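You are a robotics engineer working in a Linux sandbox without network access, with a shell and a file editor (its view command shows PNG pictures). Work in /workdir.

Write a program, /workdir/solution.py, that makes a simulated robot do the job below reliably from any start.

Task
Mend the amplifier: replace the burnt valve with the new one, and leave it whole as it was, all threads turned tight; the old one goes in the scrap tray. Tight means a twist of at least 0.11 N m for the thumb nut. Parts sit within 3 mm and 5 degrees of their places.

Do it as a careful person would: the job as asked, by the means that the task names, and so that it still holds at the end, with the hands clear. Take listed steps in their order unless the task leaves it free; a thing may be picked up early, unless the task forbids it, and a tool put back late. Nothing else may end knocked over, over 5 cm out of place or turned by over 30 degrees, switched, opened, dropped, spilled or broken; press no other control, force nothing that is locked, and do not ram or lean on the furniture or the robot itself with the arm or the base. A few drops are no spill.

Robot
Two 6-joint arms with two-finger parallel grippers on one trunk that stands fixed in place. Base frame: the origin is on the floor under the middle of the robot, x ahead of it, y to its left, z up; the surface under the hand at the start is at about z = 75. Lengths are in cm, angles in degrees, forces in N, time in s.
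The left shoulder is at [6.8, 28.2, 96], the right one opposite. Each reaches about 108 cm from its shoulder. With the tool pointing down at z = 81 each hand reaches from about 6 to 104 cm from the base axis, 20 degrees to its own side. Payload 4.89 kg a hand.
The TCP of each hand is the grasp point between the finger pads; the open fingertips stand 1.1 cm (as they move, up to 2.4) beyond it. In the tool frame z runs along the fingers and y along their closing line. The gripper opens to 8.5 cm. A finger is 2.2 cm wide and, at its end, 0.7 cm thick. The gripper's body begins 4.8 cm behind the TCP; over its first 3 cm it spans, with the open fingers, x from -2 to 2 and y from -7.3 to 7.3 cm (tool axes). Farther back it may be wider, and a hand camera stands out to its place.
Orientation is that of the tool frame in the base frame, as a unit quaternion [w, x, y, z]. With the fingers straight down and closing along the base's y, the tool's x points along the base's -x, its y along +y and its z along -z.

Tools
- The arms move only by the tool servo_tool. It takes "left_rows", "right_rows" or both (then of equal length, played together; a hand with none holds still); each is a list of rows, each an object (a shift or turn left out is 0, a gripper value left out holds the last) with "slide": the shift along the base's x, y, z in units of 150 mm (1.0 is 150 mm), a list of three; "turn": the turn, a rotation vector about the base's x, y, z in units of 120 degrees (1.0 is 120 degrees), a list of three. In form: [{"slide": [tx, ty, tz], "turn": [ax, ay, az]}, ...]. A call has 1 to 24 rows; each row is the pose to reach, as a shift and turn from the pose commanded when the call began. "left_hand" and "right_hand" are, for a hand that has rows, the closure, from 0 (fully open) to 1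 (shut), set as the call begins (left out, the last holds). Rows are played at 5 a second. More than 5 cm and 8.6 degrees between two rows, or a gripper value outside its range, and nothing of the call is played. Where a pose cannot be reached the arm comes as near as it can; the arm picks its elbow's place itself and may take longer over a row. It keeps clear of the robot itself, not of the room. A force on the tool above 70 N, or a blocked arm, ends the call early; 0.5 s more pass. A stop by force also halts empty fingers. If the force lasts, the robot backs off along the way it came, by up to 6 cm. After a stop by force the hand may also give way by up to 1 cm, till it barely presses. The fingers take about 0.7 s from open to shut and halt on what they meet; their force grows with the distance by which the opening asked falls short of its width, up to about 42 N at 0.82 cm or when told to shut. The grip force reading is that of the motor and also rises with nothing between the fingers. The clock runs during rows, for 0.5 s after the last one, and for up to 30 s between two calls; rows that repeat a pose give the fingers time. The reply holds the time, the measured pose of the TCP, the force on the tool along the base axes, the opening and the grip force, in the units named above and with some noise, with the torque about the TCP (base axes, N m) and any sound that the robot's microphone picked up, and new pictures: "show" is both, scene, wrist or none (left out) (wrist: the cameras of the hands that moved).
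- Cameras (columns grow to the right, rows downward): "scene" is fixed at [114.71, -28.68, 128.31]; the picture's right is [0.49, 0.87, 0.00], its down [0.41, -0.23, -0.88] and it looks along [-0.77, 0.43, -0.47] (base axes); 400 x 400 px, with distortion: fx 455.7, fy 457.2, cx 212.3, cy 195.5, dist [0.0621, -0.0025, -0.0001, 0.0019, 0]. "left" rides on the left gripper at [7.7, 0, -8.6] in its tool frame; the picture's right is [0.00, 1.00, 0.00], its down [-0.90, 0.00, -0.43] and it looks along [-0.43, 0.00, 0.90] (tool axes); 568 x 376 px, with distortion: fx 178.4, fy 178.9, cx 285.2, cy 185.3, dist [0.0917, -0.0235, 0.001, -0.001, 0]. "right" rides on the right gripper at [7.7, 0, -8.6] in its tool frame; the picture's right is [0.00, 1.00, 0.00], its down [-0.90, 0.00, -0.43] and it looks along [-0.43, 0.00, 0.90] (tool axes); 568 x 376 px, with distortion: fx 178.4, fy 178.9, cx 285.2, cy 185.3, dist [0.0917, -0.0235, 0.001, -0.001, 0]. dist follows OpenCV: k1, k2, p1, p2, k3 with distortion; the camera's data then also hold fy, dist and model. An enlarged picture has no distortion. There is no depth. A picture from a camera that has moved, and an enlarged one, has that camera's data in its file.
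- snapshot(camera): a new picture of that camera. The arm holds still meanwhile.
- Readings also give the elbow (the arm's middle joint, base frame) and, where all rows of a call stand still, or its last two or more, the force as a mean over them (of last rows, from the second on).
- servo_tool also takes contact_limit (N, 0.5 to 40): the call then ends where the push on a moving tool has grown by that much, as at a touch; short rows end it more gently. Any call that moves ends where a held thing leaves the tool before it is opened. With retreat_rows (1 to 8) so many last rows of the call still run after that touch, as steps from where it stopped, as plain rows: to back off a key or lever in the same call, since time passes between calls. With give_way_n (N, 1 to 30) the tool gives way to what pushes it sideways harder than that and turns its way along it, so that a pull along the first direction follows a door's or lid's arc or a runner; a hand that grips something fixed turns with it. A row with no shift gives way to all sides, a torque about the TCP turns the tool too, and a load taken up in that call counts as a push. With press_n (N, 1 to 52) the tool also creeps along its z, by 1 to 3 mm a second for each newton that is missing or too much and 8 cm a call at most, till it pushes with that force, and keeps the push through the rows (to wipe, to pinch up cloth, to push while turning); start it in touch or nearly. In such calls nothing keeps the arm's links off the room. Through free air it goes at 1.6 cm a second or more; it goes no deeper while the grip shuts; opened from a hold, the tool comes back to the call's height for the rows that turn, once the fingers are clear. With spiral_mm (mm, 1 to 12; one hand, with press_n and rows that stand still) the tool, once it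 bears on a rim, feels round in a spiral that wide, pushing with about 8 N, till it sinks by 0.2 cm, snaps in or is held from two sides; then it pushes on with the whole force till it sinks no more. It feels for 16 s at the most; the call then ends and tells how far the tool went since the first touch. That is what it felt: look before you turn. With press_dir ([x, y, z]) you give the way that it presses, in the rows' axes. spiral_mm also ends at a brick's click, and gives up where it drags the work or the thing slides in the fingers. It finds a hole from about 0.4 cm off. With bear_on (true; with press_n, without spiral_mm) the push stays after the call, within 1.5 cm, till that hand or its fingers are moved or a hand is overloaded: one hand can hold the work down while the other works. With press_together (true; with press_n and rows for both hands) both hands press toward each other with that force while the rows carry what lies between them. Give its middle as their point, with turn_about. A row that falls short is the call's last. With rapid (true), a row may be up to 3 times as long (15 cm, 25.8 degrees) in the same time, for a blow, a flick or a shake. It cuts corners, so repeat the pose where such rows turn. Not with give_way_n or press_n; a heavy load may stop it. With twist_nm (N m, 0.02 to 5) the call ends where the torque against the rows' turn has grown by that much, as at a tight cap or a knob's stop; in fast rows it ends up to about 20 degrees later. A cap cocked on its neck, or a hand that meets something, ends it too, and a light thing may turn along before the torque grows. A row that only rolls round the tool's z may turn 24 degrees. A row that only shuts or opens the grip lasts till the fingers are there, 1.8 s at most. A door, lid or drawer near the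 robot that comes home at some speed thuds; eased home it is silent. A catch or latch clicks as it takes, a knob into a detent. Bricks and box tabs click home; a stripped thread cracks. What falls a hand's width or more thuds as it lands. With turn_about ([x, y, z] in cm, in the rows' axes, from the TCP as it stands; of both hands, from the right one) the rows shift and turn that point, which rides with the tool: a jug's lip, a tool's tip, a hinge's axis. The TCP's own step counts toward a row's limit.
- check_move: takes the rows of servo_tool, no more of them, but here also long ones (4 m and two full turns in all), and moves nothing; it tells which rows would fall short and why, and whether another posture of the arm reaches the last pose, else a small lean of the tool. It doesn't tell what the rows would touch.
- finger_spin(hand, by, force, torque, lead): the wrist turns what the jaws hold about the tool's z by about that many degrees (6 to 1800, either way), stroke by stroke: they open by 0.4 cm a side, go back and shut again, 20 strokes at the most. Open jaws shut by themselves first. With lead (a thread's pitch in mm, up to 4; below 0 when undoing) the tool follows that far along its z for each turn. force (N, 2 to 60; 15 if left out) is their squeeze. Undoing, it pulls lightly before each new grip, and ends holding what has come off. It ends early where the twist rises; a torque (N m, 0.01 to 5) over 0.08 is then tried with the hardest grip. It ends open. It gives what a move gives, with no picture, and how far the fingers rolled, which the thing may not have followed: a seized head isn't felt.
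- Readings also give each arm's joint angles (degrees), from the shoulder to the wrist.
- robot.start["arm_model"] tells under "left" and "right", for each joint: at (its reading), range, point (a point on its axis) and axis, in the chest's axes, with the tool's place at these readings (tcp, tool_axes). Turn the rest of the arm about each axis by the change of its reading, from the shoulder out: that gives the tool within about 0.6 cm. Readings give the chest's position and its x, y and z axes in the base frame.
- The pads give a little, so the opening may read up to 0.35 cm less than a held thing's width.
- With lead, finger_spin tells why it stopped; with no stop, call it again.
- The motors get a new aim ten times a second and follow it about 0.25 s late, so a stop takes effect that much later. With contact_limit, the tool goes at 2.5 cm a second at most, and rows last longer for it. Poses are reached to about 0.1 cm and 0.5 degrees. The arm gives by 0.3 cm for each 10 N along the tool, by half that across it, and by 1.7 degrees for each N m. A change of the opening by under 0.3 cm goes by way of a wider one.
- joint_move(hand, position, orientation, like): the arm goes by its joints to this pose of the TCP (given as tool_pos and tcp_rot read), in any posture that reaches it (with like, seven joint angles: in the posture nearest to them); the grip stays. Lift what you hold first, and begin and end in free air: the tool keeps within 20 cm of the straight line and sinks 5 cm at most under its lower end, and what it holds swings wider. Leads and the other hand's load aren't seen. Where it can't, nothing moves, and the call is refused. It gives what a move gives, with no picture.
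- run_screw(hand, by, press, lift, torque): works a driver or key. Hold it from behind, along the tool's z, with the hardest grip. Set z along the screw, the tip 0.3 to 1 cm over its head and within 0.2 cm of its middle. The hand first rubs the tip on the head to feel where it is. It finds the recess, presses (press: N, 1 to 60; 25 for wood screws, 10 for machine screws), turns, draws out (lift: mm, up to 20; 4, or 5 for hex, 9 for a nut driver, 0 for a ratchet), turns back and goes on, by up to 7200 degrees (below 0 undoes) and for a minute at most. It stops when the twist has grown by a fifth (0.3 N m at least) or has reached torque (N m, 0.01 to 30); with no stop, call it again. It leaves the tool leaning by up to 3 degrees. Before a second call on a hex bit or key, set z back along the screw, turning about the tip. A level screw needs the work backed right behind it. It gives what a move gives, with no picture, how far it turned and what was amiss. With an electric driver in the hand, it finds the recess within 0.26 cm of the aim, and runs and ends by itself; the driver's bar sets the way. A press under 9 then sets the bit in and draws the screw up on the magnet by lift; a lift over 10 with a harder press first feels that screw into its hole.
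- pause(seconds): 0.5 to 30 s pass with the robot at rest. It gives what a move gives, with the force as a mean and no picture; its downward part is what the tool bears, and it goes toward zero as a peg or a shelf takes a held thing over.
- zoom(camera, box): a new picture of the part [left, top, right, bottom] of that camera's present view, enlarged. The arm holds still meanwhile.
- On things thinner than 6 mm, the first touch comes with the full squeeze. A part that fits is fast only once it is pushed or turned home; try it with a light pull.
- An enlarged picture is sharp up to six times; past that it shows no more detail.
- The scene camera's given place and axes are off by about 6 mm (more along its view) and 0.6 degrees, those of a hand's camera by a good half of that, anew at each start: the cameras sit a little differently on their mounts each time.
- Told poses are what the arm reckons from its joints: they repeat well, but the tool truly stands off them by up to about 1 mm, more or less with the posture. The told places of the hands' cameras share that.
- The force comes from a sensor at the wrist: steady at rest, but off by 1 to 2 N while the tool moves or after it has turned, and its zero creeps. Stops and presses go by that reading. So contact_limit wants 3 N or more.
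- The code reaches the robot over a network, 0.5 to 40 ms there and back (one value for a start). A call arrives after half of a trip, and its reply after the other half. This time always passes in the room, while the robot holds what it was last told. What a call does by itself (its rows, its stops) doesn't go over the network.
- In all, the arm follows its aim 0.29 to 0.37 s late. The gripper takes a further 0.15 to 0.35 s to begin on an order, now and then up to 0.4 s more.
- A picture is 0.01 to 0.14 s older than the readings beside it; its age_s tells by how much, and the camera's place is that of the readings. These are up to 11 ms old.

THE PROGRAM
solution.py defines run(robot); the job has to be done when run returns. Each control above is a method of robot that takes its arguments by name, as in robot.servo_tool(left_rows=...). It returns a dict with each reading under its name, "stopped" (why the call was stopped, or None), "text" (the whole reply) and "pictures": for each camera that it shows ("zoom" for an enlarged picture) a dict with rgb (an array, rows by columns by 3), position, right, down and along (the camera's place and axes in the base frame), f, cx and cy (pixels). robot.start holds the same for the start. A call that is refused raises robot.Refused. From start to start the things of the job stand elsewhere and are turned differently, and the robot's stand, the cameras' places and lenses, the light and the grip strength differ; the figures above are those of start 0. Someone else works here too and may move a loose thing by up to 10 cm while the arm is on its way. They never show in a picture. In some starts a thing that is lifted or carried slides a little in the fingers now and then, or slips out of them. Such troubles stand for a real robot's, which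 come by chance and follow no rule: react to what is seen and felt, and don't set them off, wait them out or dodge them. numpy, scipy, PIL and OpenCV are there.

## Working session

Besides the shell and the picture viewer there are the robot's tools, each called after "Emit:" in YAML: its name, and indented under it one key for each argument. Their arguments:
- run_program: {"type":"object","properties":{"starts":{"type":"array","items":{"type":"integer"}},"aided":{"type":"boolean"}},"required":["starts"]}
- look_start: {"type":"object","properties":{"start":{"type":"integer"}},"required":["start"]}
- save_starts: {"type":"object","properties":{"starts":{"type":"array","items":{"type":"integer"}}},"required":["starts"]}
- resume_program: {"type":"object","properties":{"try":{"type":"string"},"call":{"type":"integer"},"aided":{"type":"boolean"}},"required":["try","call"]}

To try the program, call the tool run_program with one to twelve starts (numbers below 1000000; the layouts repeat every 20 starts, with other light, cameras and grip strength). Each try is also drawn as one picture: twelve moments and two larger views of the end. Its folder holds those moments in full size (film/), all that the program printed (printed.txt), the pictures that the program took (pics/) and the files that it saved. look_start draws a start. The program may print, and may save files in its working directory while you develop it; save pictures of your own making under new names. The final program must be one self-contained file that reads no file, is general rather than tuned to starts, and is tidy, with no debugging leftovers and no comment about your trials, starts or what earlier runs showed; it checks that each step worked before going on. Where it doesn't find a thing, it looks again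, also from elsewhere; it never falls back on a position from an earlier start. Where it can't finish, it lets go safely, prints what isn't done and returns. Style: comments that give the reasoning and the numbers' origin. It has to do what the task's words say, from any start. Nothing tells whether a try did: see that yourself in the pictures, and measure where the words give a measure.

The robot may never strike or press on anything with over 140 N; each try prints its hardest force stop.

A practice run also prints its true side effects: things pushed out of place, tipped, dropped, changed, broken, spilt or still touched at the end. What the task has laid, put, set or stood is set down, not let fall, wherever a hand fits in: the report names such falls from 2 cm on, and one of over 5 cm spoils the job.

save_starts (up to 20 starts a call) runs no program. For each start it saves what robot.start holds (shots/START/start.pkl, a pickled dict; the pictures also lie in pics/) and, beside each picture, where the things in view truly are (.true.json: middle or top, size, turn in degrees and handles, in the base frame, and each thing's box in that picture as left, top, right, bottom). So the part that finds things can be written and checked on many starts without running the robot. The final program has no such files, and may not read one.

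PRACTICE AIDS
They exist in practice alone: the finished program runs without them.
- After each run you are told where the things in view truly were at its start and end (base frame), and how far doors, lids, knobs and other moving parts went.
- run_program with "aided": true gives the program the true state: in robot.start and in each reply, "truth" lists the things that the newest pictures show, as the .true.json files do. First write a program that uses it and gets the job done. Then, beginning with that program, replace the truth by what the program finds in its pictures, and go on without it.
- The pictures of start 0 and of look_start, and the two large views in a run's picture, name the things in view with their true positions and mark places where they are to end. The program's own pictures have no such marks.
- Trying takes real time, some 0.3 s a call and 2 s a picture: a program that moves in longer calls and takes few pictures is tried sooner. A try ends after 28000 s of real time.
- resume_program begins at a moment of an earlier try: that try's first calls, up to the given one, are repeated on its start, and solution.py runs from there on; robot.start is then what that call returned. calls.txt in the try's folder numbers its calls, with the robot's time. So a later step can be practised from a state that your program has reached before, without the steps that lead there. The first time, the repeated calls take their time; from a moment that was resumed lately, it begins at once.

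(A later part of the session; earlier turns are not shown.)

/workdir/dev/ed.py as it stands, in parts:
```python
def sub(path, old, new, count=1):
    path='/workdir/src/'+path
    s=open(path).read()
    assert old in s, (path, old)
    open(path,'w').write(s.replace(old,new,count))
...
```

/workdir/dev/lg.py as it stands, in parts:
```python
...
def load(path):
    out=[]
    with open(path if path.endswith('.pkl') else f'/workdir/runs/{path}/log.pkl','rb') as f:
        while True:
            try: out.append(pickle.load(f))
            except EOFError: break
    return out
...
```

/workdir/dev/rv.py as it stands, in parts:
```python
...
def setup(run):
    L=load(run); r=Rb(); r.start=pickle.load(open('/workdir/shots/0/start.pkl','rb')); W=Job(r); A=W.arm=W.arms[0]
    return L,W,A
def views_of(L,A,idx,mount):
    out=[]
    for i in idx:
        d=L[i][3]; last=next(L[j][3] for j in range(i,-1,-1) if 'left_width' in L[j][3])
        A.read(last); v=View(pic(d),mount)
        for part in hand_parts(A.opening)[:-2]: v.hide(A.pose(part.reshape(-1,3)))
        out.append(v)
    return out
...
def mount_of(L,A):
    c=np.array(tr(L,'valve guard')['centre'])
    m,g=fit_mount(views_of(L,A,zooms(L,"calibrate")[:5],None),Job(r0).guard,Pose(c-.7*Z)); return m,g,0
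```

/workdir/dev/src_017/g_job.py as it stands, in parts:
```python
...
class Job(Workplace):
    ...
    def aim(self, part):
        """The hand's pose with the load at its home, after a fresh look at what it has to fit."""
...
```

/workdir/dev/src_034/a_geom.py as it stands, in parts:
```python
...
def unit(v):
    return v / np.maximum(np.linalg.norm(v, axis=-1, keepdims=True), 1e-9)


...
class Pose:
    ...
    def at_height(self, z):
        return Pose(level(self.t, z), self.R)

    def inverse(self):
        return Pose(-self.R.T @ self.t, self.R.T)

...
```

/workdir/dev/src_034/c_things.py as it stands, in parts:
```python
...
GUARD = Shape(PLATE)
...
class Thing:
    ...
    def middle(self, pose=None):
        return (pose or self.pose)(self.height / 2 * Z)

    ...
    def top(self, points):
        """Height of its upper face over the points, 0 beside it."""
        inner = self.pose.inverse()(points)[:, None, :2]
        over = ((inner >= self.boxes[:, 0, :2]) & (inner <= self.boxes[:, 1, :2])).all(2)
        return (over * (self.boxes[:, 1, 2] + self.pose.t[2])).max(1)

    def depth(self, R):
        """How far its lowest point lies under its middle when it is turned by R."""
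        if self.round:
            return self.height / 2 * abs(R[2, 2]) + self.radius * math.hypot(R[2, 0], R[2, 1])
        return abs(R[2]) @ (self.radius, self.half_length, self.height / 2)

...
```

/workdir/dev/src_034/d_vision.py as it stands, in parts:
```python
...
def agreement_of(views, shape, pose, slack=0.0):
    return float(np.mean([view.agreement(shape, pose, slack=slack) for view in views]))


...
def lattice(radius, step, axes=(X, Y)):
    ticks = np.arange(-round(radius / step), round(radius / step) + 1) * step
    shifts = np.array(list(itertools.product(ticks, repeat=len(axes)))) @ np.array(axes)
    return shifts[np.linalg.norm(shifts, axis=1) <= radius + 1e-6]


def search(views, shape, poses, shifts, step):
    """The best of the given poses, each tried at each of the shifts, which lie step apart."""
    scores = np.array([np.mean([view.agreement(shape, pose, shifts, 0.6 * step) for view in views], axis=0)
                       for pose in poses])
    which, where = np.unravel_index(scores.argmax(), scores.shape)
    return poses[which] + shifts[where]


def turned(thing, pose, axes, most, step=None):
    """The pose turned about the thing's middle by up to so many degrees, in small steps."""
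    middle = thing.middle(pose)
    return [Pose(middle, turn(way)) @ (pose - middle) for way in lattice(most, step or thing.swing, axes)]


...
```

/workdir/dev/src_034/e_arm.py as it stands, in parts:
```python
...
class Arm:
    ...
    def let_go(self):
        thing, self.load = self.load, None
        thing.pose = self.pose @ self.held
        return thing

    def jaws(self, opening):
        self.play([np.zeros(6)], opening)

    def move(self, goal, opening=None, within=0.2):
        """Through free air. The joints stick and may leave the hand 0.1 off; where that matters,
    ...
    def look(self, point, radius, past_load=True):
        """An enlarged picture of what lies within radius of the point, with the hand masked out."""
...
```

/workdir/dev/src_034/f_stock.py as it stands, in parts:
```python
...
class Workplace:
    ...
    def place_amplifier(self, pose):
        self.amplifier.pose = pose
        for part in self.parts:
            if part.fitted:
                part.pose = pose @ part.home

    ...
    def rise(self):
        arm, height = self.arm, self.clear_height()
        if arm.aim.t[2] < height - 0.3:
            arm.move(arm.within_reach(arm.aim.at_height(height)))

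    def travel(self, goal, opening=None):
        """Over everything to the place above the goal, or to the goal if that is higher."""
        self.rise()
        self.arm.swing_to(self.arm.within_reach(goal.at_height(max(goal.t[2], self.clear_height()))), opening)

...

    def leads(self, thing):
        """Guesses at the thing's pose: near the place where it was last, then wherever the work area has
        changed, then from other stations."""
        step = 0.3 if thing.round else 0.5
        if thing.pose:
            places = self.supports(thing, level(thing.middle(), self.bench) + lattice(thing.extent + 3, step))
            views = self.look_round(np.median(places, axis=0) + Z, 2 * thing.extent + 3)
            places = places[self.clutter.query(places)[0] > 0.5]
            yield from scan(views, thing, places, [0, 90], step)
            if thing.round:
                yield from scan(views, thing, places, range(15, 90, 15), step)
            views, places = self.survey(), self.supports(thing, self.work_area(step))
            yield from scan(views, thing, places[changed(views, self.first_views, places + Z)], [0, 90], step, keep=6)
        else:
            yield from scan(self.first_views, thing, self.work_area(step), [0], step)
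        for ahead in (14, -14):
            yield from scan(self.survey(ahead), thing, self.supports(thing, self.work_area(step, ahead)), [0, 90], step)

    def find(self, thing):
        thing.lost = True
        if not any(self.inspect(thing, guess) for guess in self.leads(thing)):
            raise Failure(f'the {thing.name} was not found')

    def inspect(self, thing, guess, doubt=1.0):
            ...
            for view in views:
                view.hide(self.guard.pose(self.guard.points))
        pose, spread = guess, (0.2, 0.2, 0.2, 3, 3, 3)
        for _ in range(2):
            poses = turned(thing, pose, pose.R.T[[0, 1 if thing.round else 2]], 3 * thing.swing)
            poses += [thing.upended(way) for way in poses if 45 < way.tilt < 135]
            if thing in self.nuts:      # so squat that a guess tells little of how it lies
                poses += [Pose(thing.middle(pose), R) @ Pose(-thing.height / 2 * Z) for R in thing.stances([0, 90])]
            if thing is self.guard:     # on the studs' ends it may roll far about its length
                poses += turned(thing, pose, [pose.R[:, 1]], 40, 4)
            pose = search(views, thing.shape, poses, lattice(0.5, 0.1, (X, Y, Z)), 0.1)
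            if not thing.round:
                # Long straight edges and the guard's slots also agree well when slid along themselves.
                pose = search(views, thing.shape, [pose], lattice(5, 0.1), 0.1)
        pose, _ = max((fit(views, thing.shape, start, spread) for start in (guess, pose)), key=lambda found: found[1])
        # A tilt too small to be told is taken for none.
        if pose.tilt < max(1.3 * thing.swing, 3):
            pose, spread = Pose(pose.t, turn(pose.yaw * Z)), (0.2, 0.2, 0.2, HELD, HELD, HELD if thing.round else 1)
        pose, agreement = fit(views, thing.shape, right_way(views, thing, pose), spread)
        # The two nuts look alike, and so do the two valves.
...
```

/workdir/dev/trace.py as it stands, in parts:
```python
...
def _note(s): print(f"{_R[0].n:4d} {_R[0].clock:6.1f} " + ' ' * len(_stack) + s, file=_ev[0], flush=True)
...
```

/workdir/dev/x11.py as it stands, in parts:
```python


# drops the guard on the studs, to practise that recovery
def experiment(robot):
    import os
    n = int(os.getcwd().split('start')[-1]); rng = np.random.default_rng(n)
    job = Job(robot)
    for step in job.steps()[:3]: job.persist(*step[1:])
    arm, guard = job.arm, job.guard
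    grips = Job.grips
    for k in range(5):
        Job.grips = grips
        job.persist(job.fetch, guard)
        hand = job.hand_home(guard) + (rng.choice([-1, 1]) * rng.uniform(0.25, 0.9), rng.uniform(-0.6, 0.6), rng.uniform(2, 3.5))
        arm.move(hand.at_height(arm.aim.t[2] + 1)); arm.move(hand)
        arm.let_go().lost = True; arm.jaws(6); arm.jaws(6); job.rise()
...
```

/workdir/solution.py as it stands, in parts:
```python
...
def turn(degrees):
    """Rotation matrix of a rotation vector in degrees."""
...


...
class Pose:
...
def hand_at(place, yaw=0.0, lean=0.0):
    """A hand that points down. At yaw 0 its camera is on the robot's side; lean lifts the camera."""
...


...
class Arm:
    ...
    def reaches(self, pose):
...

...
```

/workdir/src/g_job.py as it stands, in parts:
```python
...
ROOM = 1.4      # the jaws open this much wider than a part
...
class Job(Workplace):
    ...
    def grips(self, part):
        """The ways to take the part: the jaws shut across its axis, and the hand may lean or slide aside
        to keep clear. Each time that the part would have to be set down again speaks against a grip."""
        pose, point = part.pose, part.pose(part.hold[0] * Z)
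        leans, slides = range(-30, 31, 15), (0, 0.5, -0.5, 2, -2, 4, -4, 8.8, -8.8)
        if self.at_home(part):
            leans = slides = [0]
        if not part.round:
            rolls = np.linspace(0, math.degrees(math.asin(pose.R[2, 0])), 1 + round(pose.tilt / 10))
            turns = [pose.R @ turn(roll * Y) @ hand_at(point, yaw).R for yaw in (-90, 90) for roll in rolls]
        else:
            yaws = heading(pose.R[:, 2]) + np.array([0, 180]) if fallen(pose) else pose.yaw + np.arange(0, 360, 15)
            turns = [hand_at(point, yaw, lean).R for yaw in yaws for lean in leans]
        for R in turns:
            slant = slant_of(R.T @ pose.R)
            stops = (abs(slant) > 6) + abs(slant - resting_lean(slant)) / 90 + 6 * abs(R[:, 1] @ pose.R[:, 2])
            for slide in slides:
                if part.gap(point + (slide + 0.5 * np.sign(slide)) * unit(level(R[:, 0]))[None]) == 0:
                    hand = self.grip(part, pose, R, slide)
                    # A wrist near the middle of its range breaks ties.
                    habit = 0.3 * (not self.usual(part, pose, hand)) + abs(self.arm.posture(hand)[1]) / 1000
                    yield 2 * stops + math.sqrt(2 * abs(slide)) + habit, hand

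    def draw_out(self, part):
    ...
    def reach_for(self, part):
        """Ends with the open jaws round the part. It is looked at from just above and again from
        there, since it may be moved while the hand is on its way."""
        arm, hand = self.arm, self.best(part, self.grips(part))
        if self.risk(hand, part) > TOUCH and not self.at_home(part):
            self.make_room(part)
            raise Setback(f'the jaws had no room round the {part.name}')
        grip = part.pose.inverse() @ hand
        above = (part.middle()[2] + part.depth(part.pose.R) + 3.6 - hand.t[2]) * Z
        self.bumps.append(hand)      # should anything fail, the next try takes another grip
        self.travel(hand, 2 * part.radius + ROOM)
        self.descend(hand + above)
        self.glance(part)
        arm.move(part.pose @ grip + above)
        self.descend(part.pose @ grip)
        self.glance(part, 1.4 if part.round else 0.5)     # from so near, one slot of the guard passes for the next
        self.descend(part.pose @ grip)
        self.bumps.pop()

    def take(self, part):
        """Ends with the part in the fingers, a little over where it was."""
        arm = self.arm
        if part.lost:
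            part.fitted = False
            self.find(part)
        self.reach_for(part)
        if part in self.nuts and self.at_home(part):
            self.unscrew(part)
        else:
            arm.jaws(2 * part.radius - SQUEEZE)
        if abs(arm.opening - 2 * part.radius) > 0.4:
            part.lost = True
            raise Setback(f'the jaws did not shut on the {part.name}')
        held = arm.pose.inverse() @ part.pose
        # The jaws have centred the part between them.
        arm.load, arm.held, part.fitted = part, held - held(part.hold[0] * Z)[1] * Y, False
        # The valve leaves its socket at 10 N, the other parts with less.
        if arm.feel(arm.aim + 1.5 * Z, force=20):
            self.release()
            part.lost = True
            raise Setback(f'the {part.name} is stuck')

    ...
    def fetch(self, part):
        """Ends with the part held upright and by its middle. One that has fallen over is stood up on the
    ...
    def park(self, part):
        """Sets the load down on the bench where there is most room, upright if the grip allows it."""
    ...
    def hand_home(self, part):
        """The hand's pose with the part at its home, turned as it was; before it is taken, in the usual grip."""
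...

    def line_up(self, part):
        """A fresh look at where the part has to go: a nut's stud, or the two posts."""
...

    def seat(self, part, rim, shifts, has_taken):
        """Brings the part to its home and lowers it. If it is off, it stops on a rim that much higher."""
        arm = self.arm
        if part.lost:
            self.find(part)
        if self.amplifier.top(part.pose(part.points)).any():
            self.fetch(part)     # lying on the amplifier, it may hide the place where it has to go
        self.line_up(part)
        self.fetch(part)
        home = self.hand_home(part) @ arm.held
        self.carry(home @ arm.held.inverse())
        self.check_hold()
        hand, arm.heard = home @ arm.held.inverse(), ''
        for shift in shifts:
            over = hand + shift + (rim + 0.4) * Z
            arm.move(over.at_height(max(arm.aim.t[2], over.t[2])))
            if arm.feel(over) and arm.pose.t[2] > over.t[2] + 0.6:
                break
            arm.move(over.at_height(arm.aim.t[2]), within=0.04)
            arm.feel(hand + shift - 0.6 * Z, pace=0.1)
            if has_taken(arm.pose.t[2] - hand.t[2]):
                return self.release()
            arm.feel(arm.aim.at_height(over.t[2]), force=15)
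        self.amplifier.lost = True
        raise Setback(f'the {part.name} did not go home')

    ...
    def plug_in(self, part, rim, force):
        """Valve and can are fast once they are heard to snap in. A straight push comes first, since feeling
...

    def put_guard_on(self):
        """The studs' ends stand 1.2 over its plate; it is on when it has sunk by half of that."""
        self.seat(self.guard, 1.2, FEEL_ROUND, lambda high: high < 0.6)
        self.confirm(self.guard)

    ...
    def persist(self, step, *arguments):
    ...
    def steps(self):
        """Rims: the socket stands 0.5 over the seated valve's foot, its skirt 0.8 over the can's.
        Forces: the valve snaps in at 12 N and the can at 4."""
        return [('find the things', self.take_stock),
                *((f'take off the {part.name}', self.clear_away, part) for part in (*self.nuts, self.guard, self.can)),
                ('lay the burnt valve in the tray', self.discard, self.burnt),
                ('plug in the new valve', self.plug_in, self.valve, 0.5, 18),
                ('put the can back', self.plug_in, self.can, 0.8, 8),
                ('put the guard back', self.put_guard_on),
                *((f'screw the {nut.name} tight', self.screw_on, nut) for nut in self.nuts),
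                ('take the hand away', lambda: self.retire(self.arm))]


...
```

View /workdir/runs/034_start205/film.png

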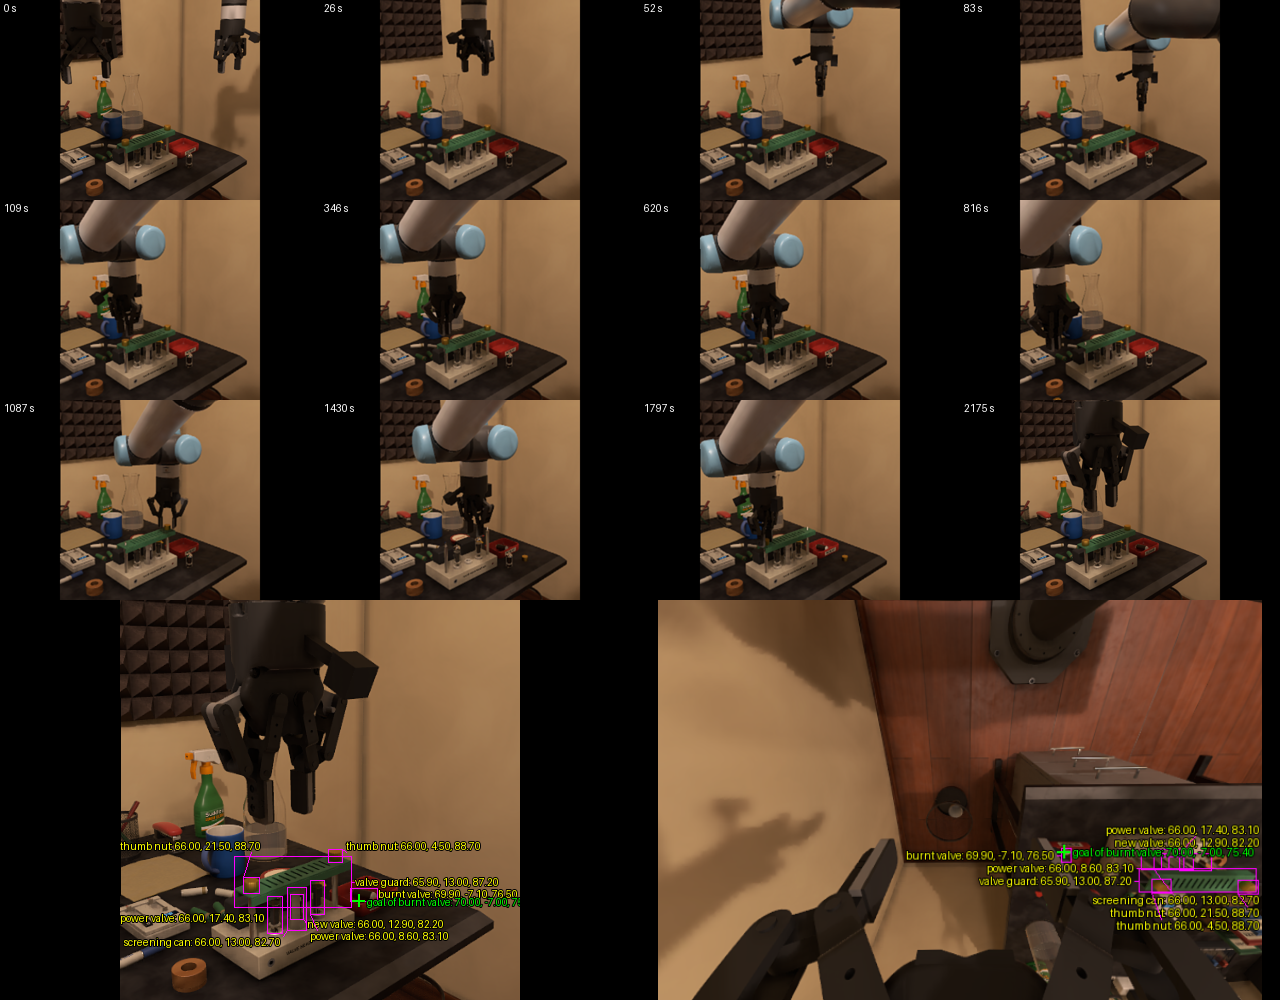

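```bash
cd /workdir; cmp solution.py dev/solution_034.py && echo same; cat src/*.py | cmp - solution.py && echo src-same; for s in 200 201 202 203 204 205 206 207 208 209 210 211; do tail -1 runs/034_start$s/calls.txt; done; grep -n "radius" src/*.py | cut -c1-170
```

```text
same
src-same
458 1514.1 s servo_tool
444 1430.7 s servo_tool
458 1521.7 s servo_tool
428 1419.1 s servo_tool
450 1459.1 s servo_tool
632 2174.8 s servo_tool
440 1494.8 s servo_tool
515 1591.4 s servo_tool
448 1449.6 s servo_tool
487 1489.3 s servo_tool
494 1533.1 s servo_tool
443 1461.1 s servo_tool
src/a_geom.py:53:def ring(radius, count):
src/a_geom.py:54:    return [turn(360 * k / count * Z) @ (radius * X) for k in range(count)]
src/b_shapes.py:41:    """A turned body. The profile lists (radius, height) with the material on its left."""
src/c_things.py:53:        self.radius, self.half_length, self.height = size
src/c_things.py:59:        self.round = self.radius == self.half_length
src/c_things.py:86:            return self.height / 2 * abs(R[2, 2]) + self.radius * math.hypot(R[2, 0], R[2, 1])
src/c_things.py:87:        return abs(R[2]) @ (self.radius, self.half_length, self.height / 2)
src/d_vision.py:150:def lattice(radius, step, axes=(X, Y)):
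src/d_vision.py:151:    ticks = np.arange(-round(radius / step), round(radius / step) + 1) * step
src/d_vision.py:153:    return shifts[np.linalg.norm(shifts, axis=1) <= radius + 1e-6]
src/e_arm.py:98:        if self.load and self.opening < 2 * self.load.radius - 0.5:
src/e_arm.py:167:    def look(self, point, radius, past_load=True):
src/e_arm.py:168:        """An enlarged picture of what lies within radius of the point, with the hand masked out."""
src/e_arm.py:175:        half = size / 2 * np.clip(2 * lens['f'] * radius / depth / rows, 1 / 6, 1)
src/f_stock.py:106:            shifts = [shift for radius in (7, 9, 12) for shift in ring(radius, 12)
src/f_stock.py:133:    def look_round(self, point, radius, height=0):
src/f_stock.py:140:            views.append(arm.look(point, radius))
src/f_stock.py:265:        twins = [other for other in self.standing(but=thing) if other.radius == thing.radius]
src/g_job.py:34:        skin = hand_skin(0 if shut else 2 * part.radius + ROOM)
src/g_job.py:78:        tips = hand(hand_parts(2 * part.radius)[0, 0])[:, 2].min()
src/g_job.py:137:        self.travel(hand, 2 * part.radius + ROOM)
src/g_job.py:156:            arm.jaws(2 * part.radius - SQUEEZE)
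src/g_job.py:157:        if abs(arm.opening - 2 * part.radius) > 0.4:
src/g_job.py:213:        self.arm.jaws(2 * part.radius + ROOM)
src/g_job.py:236:        outline = np.linspace(-1, 1, 7)[:, None] * self.amplifier.pose.R[:, 1] * (part.half_length - part.radius)
src/g_job.py:242:        room = np.min(gaps, axis=0).reshape(len(spots), -1).min(1) - part.radius
src/g_job.py:407:        arm.jaws(2 * nut.radius + ROOM)
```

```bash
cd /workdir && python - <<'E'
import sys; sys.path.insert(0,'dev'); sys.path.insert(0,'.')
from solution import *
import lg
L=lg.load('033_start14'); st=L[0][3]
for p in st['pictures'].values(): p['rgb']=cv2.imdecode(p['rgb'],-1)
class R: start=st
A=Arm(R,'left')
for x,y in ((61,13),(61,3),(66,13),(66,-2),(71,18),(71,3),(76,18),(76,3),(81,3)):
    out=[]
    for yaw in (-90,90):
        ok=[a for a in range(-60,61,4) if all(A.reaches(Pose((x,y,87.25),turn(a*Y))@hand_at((0,0,1.65+h),yaw)) for h in (0,4))]
        out.append((min(ok),max(ok)))
    print(x,y,out)
E
```

```text
61 13 [(-60, 60), (-60, 60)]
61 3 [(-60, 48), (-60, 48)]
66 13 [(-60, 44), (-60, 44)]
66 -2 [(-60, 32), (-60, 32)]
71 18 [(-60, 40), (-60, 40)]
71 3 [(-60, 28), (-60, 28)]
76 18 [(-60, 28), (-60, 28)]
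76 3 [(-60, 16), (-60, 16)]
81 3 [(-60, 8), (-60, 8)]
```

```bash
cd /workdir && for f in runs/029_*/events.txt runs/031_*/events.txt runs/02[578]_*/events.txt; do awk '/STEP/{s=$4} /heard:/{match($0,/heard: [^'"'"']*/); print s, substr($0,RSTART,RLENGTH)}' $f; done | sort | uniq -c | sort -k2,2n | head -50
PYTHONPATH=dev:$PYTHONPATH python - <<'E'
from ed import *
sub('f_stock.py','''            if thing is self.guard:     # on the studs' ends it may roll far about its length
                poses += turned(thing, pose, [pose.R[:, 1]], 40, 4)
''','')
sub('f_stock.py','''            places = places[self.clutter.query(places)[0] > 0.5]
''','''            if thing is self.guard:
                yield from self.caught(views)
            places = places[self.clutter.query(places)[0] > 0.5]
''')
sub('f_stock.py','''    def leads(self, thing):
''','''    def caught(self, views):
        """The guard may have fallen on the studs' ends, from which it hangs rolled by up to 64 degrees."""
        guard = self.guard
        poses = [pose for way in turned(guard, self.amplifier.pose @ guard.home, [Z], 8, 2)
                 for pose in turned(guard, way, [way.R[:, 1]], 64, 4)]
        pose = search(views, guard.shape, poses, lattice(1.5, 0.3, (X, Y, Z)), 0.3)
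        return [pose] if agreement_of(views, guard.shape, pose, 0.18) > 0.6 * guard.sure else []

    def leads(self, thing):
''')
E
cat > dev/t35.py <<'E'
# the search for a guard that hangs from the studs, on logged wide views
from rv import *
import time
for run in sys.argv[1:]:
    L,W,A=setup(run); m,g,_=mount_of(L,A); W.arm=A
    W.place_amplifier(g@W.guard.home.inverse()); W.bench=W.amplifier.pose.t[2]
    z=[i for i,(n,t,k,d) in enumerate(L) if n=='zoom']; seen=set()
    for p,a,b,c in zip(z,z[1:],z[2:],z[3:]):
        if all(L[i][1].endswith('find:guard') for i in (a,b,c)) and 'find:guard' not in L[p][1]:
            t=[t for t in L[c][3].get('truth',[]) if t['name']=='valve guard']
            key=str(t)
            if key in seen: continue
            seen.add(key)
            vs=views_of(L,A,(a,b,c),m); t0=time.process_time()
            W.guard.sure=0.01; pose=W.caught(vs); W.guard.sure=0.45
            if not pose: print(run,a,'none'); continue
            pose=pose[0]
            print(run,a,f'{time.process_time()-t0:.1f}s',np.round(W.guard.middle(pose),1),f'{pose.yaw:.0f} {pose.tilt:.0f} agr {agreement_of(vs,GUARD,pose,0.18):.2f}',[(u['centre'],u['yaw']+90,u['tilt']) for u in t],flush=True)
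E
./mk.sh dev/x11.py; sed -n 1,40p dev/rv.py; cd dev; python t35.py 033_start14 033_start15 033_start16 033_start17 025_start105 025_start111 027_start113
```

```text
      1 3 heard: crash
      4 3 heard: thud
     30 4 heard: pop
      1 5 heard: thud, thud
      7 5 heard: snap
     12 5 heard: thud
     35 5 heard: pop
      1 6 heard: pop
      2 6 heard: thud
     25 6 heard: snap
      2 7 heard: pop
      4 7 heard: thud
     24 7 heard: snap
      4 8 heard: thud
      1 9 heard: pop
      1 9 heard: thud, thud
      1 9 heard: thud, thud, thud
      3 9 heard: thud
      2 10 heard: thud
      4 11 heard: thud
      5 12 heard: thud
      2 13 heard: thud
      2 14 heard: thud
      1 16 heard: pop
      1 16 heard: thud, thud
      4 16 heard: thud
      1 17 heard: pop
      1 17 heard: thud
      1 18 heard: thud, thud
      2 18 heard: pop
      5 18 heard: thud
      1 20 heard: thud
      1 26 heard: thud, thud
1632 solution.py
from vis import *
class Rb: pass
r0=Rb(); r0.start=pickle.load(open("/workdir/shots/0/start.pkl","rb"))
def setup(run):
    L=load(run); r=Rb(); r.start=pickle.load(open('/workdir/shots/0/start.pkl','rb')); W=Job(r); A=W.arm=W.arms[0]
    return L,W,A
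def views_of(L,A,idx,mount):
    out=[]
    for i in idx:
        d=L[i][3]; last=next(L[j][3] for j in range(i,-1,-1) if 'left_width' in L[j][3])
        A.read(last); v=View(pic(d),mount)
        for part in hand_parts(A.opening)[:-2]: v.hide(A.pose(part.reshape(-1,3)))
        out.append(v)
    return out
def zooms(L,tag): return [i for i,(n,t,k,d) in enumerate(L) if n=='zoom' and t.split('/')[-1]==tag and k['camera']=='left']
def tr(L,name,i=None):
    for n,_,k,d in (L if i is None else L[i::-1]):
        for t in d.get('truth',[]):
            if t['name']==name: return t
def mount_of(L,A):
    c=np.array(tr(L,'valve guard')['centre'])
    m,g=fit_mount(views_of(L,A,zooms(L,"calibrate")[:5],None),Job(r0).guard,Pose(c-.7*Z)); return m,g,0
033_start14 139 9.4s [65.1 13.  87.2] 0 52 agr 0.75 [([65.1, 13.0, 87.3], 0.0, 51)]
033_start14 264 9.2s [66.6 13.  87.2] 0 60 agr 0.73 [([66.7, 13.0, 87.2], 0.0, 58)]
033_start15 139 9.2s [81.9  2.7 87.5] -0 52 agr 0.69 [([81.9, 2.8, 87.3], 0.0, 51)]
033_start15 178 9.3s [81.9  2.7 87.5] -0 56 agr 0.68 [([82.0, 2.8, 87.4], 0.0, 53)]
033_start15 217 9.5s [81.9  2.7 87.5] -0 60 agr 0.68 [([82.0, 2.7, 87.4], 0.0, 55)]
033_start15 261 9.2s [82.2  2.7 87.5] -0 60 agr 0.71 [([82.1, 2.7, 87.5], -1.0, 58)]
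033_start15 425 9.4s [82.2  2.7 87.5] -0 64 agr 0.66 [([82.3, 2.7, 87.5], -1.0, 62)]
033_start16 136 9.4s [76.9  2.4 87.3] -0 52 agr 0.71 [([76.9, 2.4, 87.3], 0.0, 51)]
033_start16 193 9.5s [76.9  2.4 87.3] -0 60 agr 0.65 [([77.0, 2.3, 87.4], -1.0, 54)]
033_start16 225 9.5s [76.9  2.4 87.6] -0 60 agr 0.63 [([77.0, 2.3, 87.4], -1.0, 55)]
033_start16 373 9.5s [76.9  2.1 87.6] -2 64 agr 0.59 [([77.0, 2.2, 87.3], -1.0, 64)]
033_start17 140 9.8s [60.7  7.9 88.4] 0 52 agr 0.63 [([60.9, 8.1, 88.4], 1.0, 48)]
033_start17 255 9.6s [61.6  9.1 87.2] 0 64 agr 0.20 [([64.4, 20.7, 80.5], -3.0, 124)]
025_start105 161 9.6s [66.  11.8 87. ] -6 64 agr 0.15 [([57.6, 21.5, 75.7], 0.0, 0)]
025_start105 211 none
025_start105 254 9.6s [65.1 13.6 88.2] 8 60 agr 0.12 [([58.5, 18.2, 75.7], -13.0, 180)]
025_start111 136 11.8s [76.  14.1 86.4] -8 56 agr 0.01 [([74.2, 46.4, 76.5], -3.0, 21)]
027_start113 137 none
027_start113 192 8.9s [65.1 13.  87.3] 0 52 agr 0.76 [([65.1, 13.0, 87.3], 0.0, 51)]
```

```bash
cd /workdir && PYTHONPATH=dev:$PYTHONPATH python - <<'E'
from ed import *
sub('f_stock.py','> 0.6 * guard.sure else []','> guard.sure else []')
sub('g_job.py','''            rolls = np.linspace(0, math.degrees(math.asin(pose.R[2, 0])), 1 + round(pose.tilt / 10))
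            turns = [pose.R @ turn(roll * Y) @ hand_at(point, yaw).R for yaw in (-90, 90) for roll in rolls]
''','''            # Where the arm cannot lean as far as the guard does, the pads hold it askew by its edges.
            rolls = [roll * np.sign(pose.R[2, 0]) for roll in (0, 8, 16, 24) if roll <= pose.tilt]
            turns = [pose.R @ turn(roll * Y) @ hand_at(point, yaw).R for yaw in (-90, 90) for roll in rolls]
''')
sub('g_job.py','''                    yield 2 * stops + math.sqrt(2 * abs(slide)) + habit, hand
''','''                    lifted = [hand + 5 * Z] if abs(R[2, 1]) > 0.1 else []
                    yield 2 * stops + math.sqrt(2 * abs(slide)) + habit, hand, *lifted
''')
sub('g_job.py','''        above = (part.middle()[2] + part.depth(part.pose.R) + 3.6 - hand.t[2]) * Z
        self.bumps.append(hand)      # should anything fail, the next try takes another grip
        self.travel(hand, 2 * part.radius + ROOM)
''','''        up = unit(Z - hand.R[2, 1] * hand.R[:, 1])     # in the plane of the pads, so that they pass the part
        above = ((part.middle() - hand.t) @ up + part.depth(part.pose.R) + 3.6) * up
        self.bumps.append(hand)      # should anything fail, the next try takes another grip
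        self.travel(hand + above, 2 * part.radius + ROOM)
''')
sub('g_job.py','''        arm = self.arm
        if part.lost:
            self.find(part)
        if self.amplifier.top(part.pose(part.points)).any():
            self.fetch(part)     # lying on the amplifier, it may hide the place where it has to go
        self.line_up(part)
''','''        arm = self.arm
        self.pick_off(part)
        self.line_up(part)
''')
sub('g_job.py','''    def seat(self, part, rim, shifts, has_taken):
''','''    def pick_off(self, part):
        """A part that lies on the amplifier may hide the place where it has to go."""
        if part.lost:
            self.find(part)
        if not self.arm.load and self.amplifier.top(part.pose(part.points)).any():
            self.fetch(part)

    def seat(self, part, rim, shifts, has_taken):
''')
sub('g_job.py','''    def put_guard_on(self):
        """The studs' ends stand 1.2 over its plate; it is on when it has sunk by half of that."""
''','''    def put_valve_in(self):
        """The socket stands 0.5 over the seated valve's foot, and the valve snaps in at 12 N."""
        self.plug_in(self.valve, 0.5, 18)

    def put_can_on(self):
        """The socket's skirt stands 0.8 over the seated can's foot, and the can snaps on at 4 N."""
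        self.plug_in(self.can, 0.8, 8)

    def put_guard_on(self):
        """The studs' ends stand 1.2 over its plate; it is on when it has sunk by half of that."""
        self.pick_off(self.guard)
        if 'pop' in self.arm.heard:     # a knock has loosened the can
            if self.arm.load:
                self.park(self.guard)
            self.persist(self.put_can_on)
''')
sub('g_job.py','''        """Rims: the socket stands 0.5 over the seated valve's foot, its skirt 0.8 over the can's.
        Forces: the valve snaps in at 12 N and the can at 4."""
''','')
sub('g_job.py','self.plug_in, self.valve, 0.5, 18)','self.put_valve_in)')
sub('g_job.py','self.plug_in, self.can, 0.8, 8)','self.put_can_on)')
E
cat > dev/x11.py <<'E'


# lets the guard fall on the studs, to practise that recovery
def experiment(robot):
    import os
    n = int(os.getcwd().split('start')[-1]); rng = np.random.default_rng(n)
    job = Job(robot)
    for step in job.steps()[:3]: job.persist(*step[1:])
    arm, guard = job.arm, job.guard
    for k in range(4):
        job.persist(job.fetch, guard)
        hand = job.hand_home(guard) + ((-1) ** k * rng.uniform(0.15, 0.8), rng.uniform(-0.6, 0.6), rng.uniform(2, 3))
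        arm.move(hand.at_height(arm.aim.t[2] + 1)); arm.move(hand)
        arm.let_go().lost = True; arm.jaws(6); arm.jaws(6); job.rise()
        arm.look(guard.middle(), 14)
        _note(f"DROPPED {[(t['centre'], t['yaw'], t['tilt']) for t in robot.truth if t['name'] == 'valve guard']}")
        if k == 1: arm.heard += 'pop'
        try: job.persist(job.put_guard_on)
        except Failure as e: return print('FAILED', k, e)
        print('ok', k)
E
./mk.sh dev/x11.py; awk 'length>120' src/*.py
```

```text
1649 solution.py
```

Emit:
run_program:
  starts: [14,17,3,6]
  aided: true

```text
start 14: the program ran to its end; ended at 1240 s after 492 calls; force stops 0; side effects: none; picture: runs/035_start14/film.png
truly, at the start (base frame, cm): valve guard middle [66.0, 13.0, 87.2], turned -90.0 degrees; new valve middle [75.9, 32.8, 77.8], turned -170.0 degrees; power valve middle [66.0, 17.4, 83.1], turned -90.0 degrees; power valve middle [66.0, 8.6, 83.1], turned -90.0 degrees; screening can middle [66.0, 13.0, 82.7], turned -90.0 degrees; thumb nut middle [66.0, 21.5, 88.7], turned -90.0 degrees; thumb nut middle [66.0, 4.5, 88.7], turned -90.0 degrees; burnt valve middle [66.0, 13.0, 82.2], turned -90.0 degrees; scrap top [66.9, -5.3, 75.4], turned -130.0 degrees; scrap tray middle [66.9, -5.3, 76.4], turned -130.0 degrees; valve holder middle [70.0, 30.0, 76.2], turned -90.0 degrees; amplifier middle [69.0, 13.0, 81.9], turned -90.0 degrees; marker middle [80.8, 34.8, 75.7], turned -86.0 degrees; charger switch middle [85.7, 28.6, 78.0], turned to -12.0 degrees (shut -12.0, open 12.0); drive middle [86.8, 44.0, 80.8], turned -90.0 degrees; guitar pick middle [81.9, -6.9, 75.1], turned -90.0 degrees
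truly, at the end (base frame, cm): valve guard middle [66.9, 13.2, 87.3], turned -90.0 degrees; new valve middle [75.9, 32.8, 77.8], turned -170.0 degrees; power valve middle [66.0, 17.4, 83.1], turned -90.0 degrees; power valve middle [66.0, 8.6, 83.1], turned -90.0 degrees; screening can middle [66.0, 13.0, 82.7], turned -90.0 degrees; thumb nut middle [61.0, 33.1, 75.7], turned -28.0 degrees; thumb nut middle [67.1, 39.0, 75.7], turned -46.0 degrees; burnt valve middle [66.0, 13.0, 82.2], turned -90.0 degrees; scrap top [66.9, -5.3, 75.4], turned -130.0 degrees; amplifier middle [69.0, 13.0, 81.9], turned -90.0 degrees; valve holder middle [70.0, 30.0, 76.2], turned -90.0 degrees; battery middle [85.0, 15.0, 75.7], turned -104.0 degrees; battery middle [86.0, 18.3, 75.7], turned -82.0 degrees; charger switch middle [85.7, 28.6, 78.0], turned to -12.0 degrees (shut -12.0, open 12.0); battery charger middle [89.3, 26.0, 76.5], turned -90.0 degrees; marker middle [80.8, 34.8, 75.7], turned -86.0 degrees
truly, parts that move: charger switch turns from -12 (shut) to 12 (open) degrees: -12 at the start, -12 to -12 on the way, -12 at the end; second spring contact slides from 0 (shut) to 4 (open) mm: -0 at the start, -0 to -0 on the way, -0 at the end; first spring contact slides from 0 (shut) to 4 (open) mm: -0 at the start, -0 to -0 on the way, -0 at the end; copy button slides from 0 (shut) to 2 (open) mm: -0 at the start, -0 to -0 on the way, -0 at the end; dock switch turns from -12 (shut) to 12 (open) degrees: -12 at the start, -12 to -12 on the way, -12 at the end
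the hand met something on its way down; trying again
the hand met something on its way down; trying again
the hand met something on its way down; trying again
the hand met something on its way down; trying again
the hand met something on its way down; trying again
the hand met something on its way down; trying again
ok 0
ok 1
the hand met something on its way down; trying again
the hand met something on its way down; trying again
the hand met something on its way down; trying again
the hand met something on its way down; trying again
the hand met something on its way down; trying again
the hand met something on its way down; trying again
the hand met something on its way down; trying again
the hand met something on its way down; trying again
the hand met something on its way down; trying again
the hand met something on its way down; trying again
FAILED 2 too many setbacks

start 17: the program ran to its end; ended at 1398 s after 600 calls; force stops 0; side effects: none; picture: runs/035_start17/film.png
truly, at the start (base frame, cm): valve guard middle [61.0, 8.0, 87.2], turned -90.0 degrees; new valve middle [52.5, 0.7, 77.8], turned 147.0 degrees; power valve middle [61.0, 12.4, 83.1], turned -90.0 degrees; power valve middle [61.0, 3.6, 83.1], turned -90.0 degrees; screening can middle [61.0, 8.0, 82.7], turned -90.0 degrees; thumb nut middle [61.0, 16.5, 88.7], turned -90.0 degrees; thumb nut middle [61.0, -0.5, 88.7], turned -90.0 degrees; burnt valve middle [61.0, 8.0, 82.2], turned -90.0 degrees; scrap top [65.0, -12.0, 75.4], turned -90.0 degrees; drive middle [81.8, 39.0, 80.8], turned -90.0 degrees; valve holder middle [65.0, 25.0, 76.2], turned -90.0 degrees; scrap tray middle [65.0, -12.0, 76.4], turned -90.0 degrees; marker middle [75.8, 29.8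, 75.7], turned -86.0 degrees; drive middle [86.0, 39.0, 80.8], turned -90.0 degrees; charger switch middle [80.7, 23.6, 78.0], turned to -12.0 degrees (shut -12.0, open 12.0); first spring contact middle [83.5, 23.0, 77.6], slid to -0.0 (shut 0.0, open 0.4)
truly, at the end (base frame, cm): valve guard middle [61.1, 7.9, 87.2], turned -90.0 degrees; new valve middle [52.5, 0.7, 77.8], turned 147.0 degrees; power valve middle [61.0, 12.4, 83.1], turned -90.0 degrees; power valve middle [61.0, 3.6, 83.1], turned -90.0 degrees; screening can middle [61.0, 8.0, 82.7], turned -76.0 degrees; thumb nut middle [56.1, 27.9, 75.7], turned -28.0 degrees; thumb nut middle [54.6, -8.2, 75.7], turned -59.0 degrees; burnt valve middle [61.0, 8.1, 82.2], turned -88.0 degrees; scrap top [65.0, -12.0, 75.4], turned -90.0 degrees; amplifier middle [64.0, 8.0, 81.9], turned -90.0 degrees; valve holder middle [65.0, 25.0, 76.2], turned -90.0 degrees; battery middle [80.0, 10.0, 75.7], turned -104.0 degrees; scrap tray middle [65.0, -12.0, 76.4], turned -90.0 degrees; tin lid middle [80.0, -4.0, 77.8], turned -90.0 degrees; battery middle [81.0, 13.3, 75.7], turned -82.0 degrees; pick tin middle [80.0, -4.0, 76.5], turned -90.0 degrees
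truly, parts that move: charger switch turns from -12 (shut) to 12 (open) degrees: -12 at the start, -12 to -12 on the way, -12 at the end; first spring contact slides from 0 (shut) to 4 (open) mm: -0 at the start, -0 to -0 on the way, -0 at the end; second spring contact slides from 0 (shut) to 4 (open) mm: -0 at the start, -0 to -0 on the way, -0 at the end; copy button slides from 0 (shut) to 2 (open) mm: -0 at the start, -0 to -0 on the way, -0 at the end; dock switch turns from -12 (shut) to 12 (open) degrees: -12 at the start, -12 to -12 on the way, -12 at the end
ok 0
ok 1
ok 2
ok 3

start 3: the program ran to its end; ended at 1345 s after 540 calls; force stops 0; side effects: va guard is still touched; picture: runs/035_start3/film.png
truly, at the start (base frame, cm): valve guard middle [71.0, 18.0, 87.2], turned -90.0 degrees; new valve middle [65.7, 35.2, 77.8], turned -170.0 degrees; power valve middle [71.0, 22.4, 83.1], turned -90.0 degrees; power valve middle [71.0, 13.6, 83.1], turned -90.0 degrees; screening can middle [71.0, 18.0, 82.7], turned -90.0 degrees; thumb nut middle [71.0, 26.5, 88.7], turned -90.0 degrees; thumb nut middle [71.0, 9.5, 88.7], turned -90.0 degrees; burnt valve middle [71.0, 18.0, 82.2], turned -90.0 degrees; scrap top [75.0, -2.0, 75.4], turned -90.0 degrees; valve holder middle [75.0, 35.0, 76.2], turned -90.0 degrees
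truly, at the end (base frame, cm): valve guard middle [66.1, 20.7, 92.2], turned -90.0 degrees; new valve middle [65.7, 35.2, 77.8], turned -170.0 degrees; power valve middle [71.0, 22.4, 83.1], turned -90.0 degrees; power valve middle [71.0, 13.6, 83.1], turned -90.0 degrees; screening can middle [71.0, 18.0, 82.7], turned -90.0 degrees; thumb nut middle [70.4, 44.1, 75.7], turned -29.0 degrees; thumb nut middle [64.7, 1.8, 75.7], turned -60.0 degrees; burnt valve middle [71.0, 18.0, 82.2], turned -90.0 degrees; scrap top [75.0, -2.0, 75.4], turned -90.0 degrees; amplifier middle [74.0, 18.0, 81.9], turned -90.0 degrees; valve holder middle [75.0, 35.0, 76.2], turned -90.0 degrees; scrap tray middle [75.0, -2.0, 76.4], turned -90.0 degrees; battery middle [90.0, 20.0, 75.7], turned -104.0 degrees; battery middle [91.0, 23.3, 75.7], turned -82.0 degrees; charger switch middle [90.7, 33.6, 78.0], turned to -12.0 degrees (shut -12.0, open 12.0); tin lid middle [90.0, 6.0, 77.8], turned -90.0 degrees
truly, parts that move: charger switch turns from -12 (shut) to 12 (open) degrees: -12 at the start, -12 to -12 on the way, -12 at the end; second spring contact slides from 0 (shut) to 4 (open) mm: -0 at the start, -0 to -0 on the way, -0 at the end; first spring contact slides from 0 (shut) to 4 (open) mm: -0 at the start, -0 to -0 on the way, -0 at the end; copy button slides from 0 (shut) to 2 (open) mm: -0 at the start, -0 to -0 on the way, -0 at the end; dock switch turns from -12 (shut) to 12 (open) degrees: -12 at the start, -12 to -12 on the way, -12 at the end
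ok 0
ok 1
the amplifier is not where it was; trying again
the amplifier is not where it was; trying again
the amplifier is not where it was; trying again
the amplifier is not where it was; trying again
the amplifier is not where it was; trying again
the amplifier is not where it was; trying again
the amplifier is not where it was; trying again
the amplifier is not where it was; trying again
the amplifier is not where it was; trying again
the amplifier is not where it was; trying again
FAILED 2 too many setbacks

start 6: the program ran to its end; ended at 674 s after 172 calls; force stops 0; side effects: none; picture: runs/035_start6/film.png
truly, at the start (base frame, cm): valve guard middle [76.0, 18.0, 87.2], turned -90.0 degrees; new valve middle [84.8, 34.7, 77.8], turned -50.0 degrees; power valve middle [76.0, 22.4, 83.1], turned -90.0 degrees; power valve middle [76.0, 13.6, 83.1], turned -90.0 degrees; screening can middle [76.0, 18.0, 82.7], turned -90.0 degrees; thumb nut middle [76.0, 26.5, 88.7], turned -90.0 degrees; thumb nut middle [76.0, 9.5, 88.7], turned -90.0 degrees; burnt valve middle [76.0, 18.0, 82.2], turned -90.0 degrees; scrap top [74.9, -0.4, 75.4], turned 135.0 degrees; valve holder middle [80.0, 35.0, 76.2], turned -90.0 degrees; scrap tray middle [74.9, -0.4, 76.4], turned 135.0 degrees; amplifier middle [79.0, 18.0, 81.9], turned -90.0 degrees; marker middle [90.8, 39.8, 75.7], turned -86.0 degrees
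truly, at the end (base frame, cm): valve guard middle [76.7, 17.8, 87.2], turned -90.0 degrees; new valve middle [84.8, 34.7, 77.8], turned -50.0 degrees; power valve middle [76.0, 22.4, 83.1], turned -90.0 degrees; power valve middle [76.0, 13.6, 83.1], turned -90.0 degrees; screening can middle [75.7, 18.0, 82.9], turned -90.0 degrees; thumb nut middle [71.1, 37.9, 75.7], turned -31.0 degrees; thumb nut middle [77.1, 43.8, 75.7], turned -46.0 degrees; burnt valve middle [76.0, 18.0, 82.2], turned -90.0 degrees; scrap top [74.9, -0.4, 75.4], turned 135.0 degrees; amplifier middle [79.0, 18.0, 81.9], turned -90.0 degrees; valve holder middle [80.0, 35.0, 76.2], turned -90.0 degrees; scrap tray middle [74.9, -0.4, 76.4], turned 135.0 degrees; battery middle [95.0, 20.0, 75.7], turned -104.0 degrees; tin lid middle [95.0, 6.0, 77.8], turned -90.0 degrees; battery middle [96.0, 23.3, 75.7], turned -82.0 degrees; pick tin middle [95.0, 6.0, 76.5], turned -90.0 degrees
truly, parts that move: second spring contact slides from 0 (shut) to 4 (open) mm: -0 at the start, -0 to -0 on the way, -0 at the end; charger switch turns from -12 (shut) to 12 (open) degrees: -12 at the start, -12 to -12 on the way, -12 at the end; first spring contact slides from 0 (shut) to 4 (open) mm: -0 at the start, -0 to -0 on the way, -0 at the end; copy button slides from 0 (shut) to 2 (open) mm: -0 at the start, -0 to -0 on the way, -0 at the end
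the jaws did not shut on the guard; trying again
FAILED 0 the arm does not reach where the guard needs it
```

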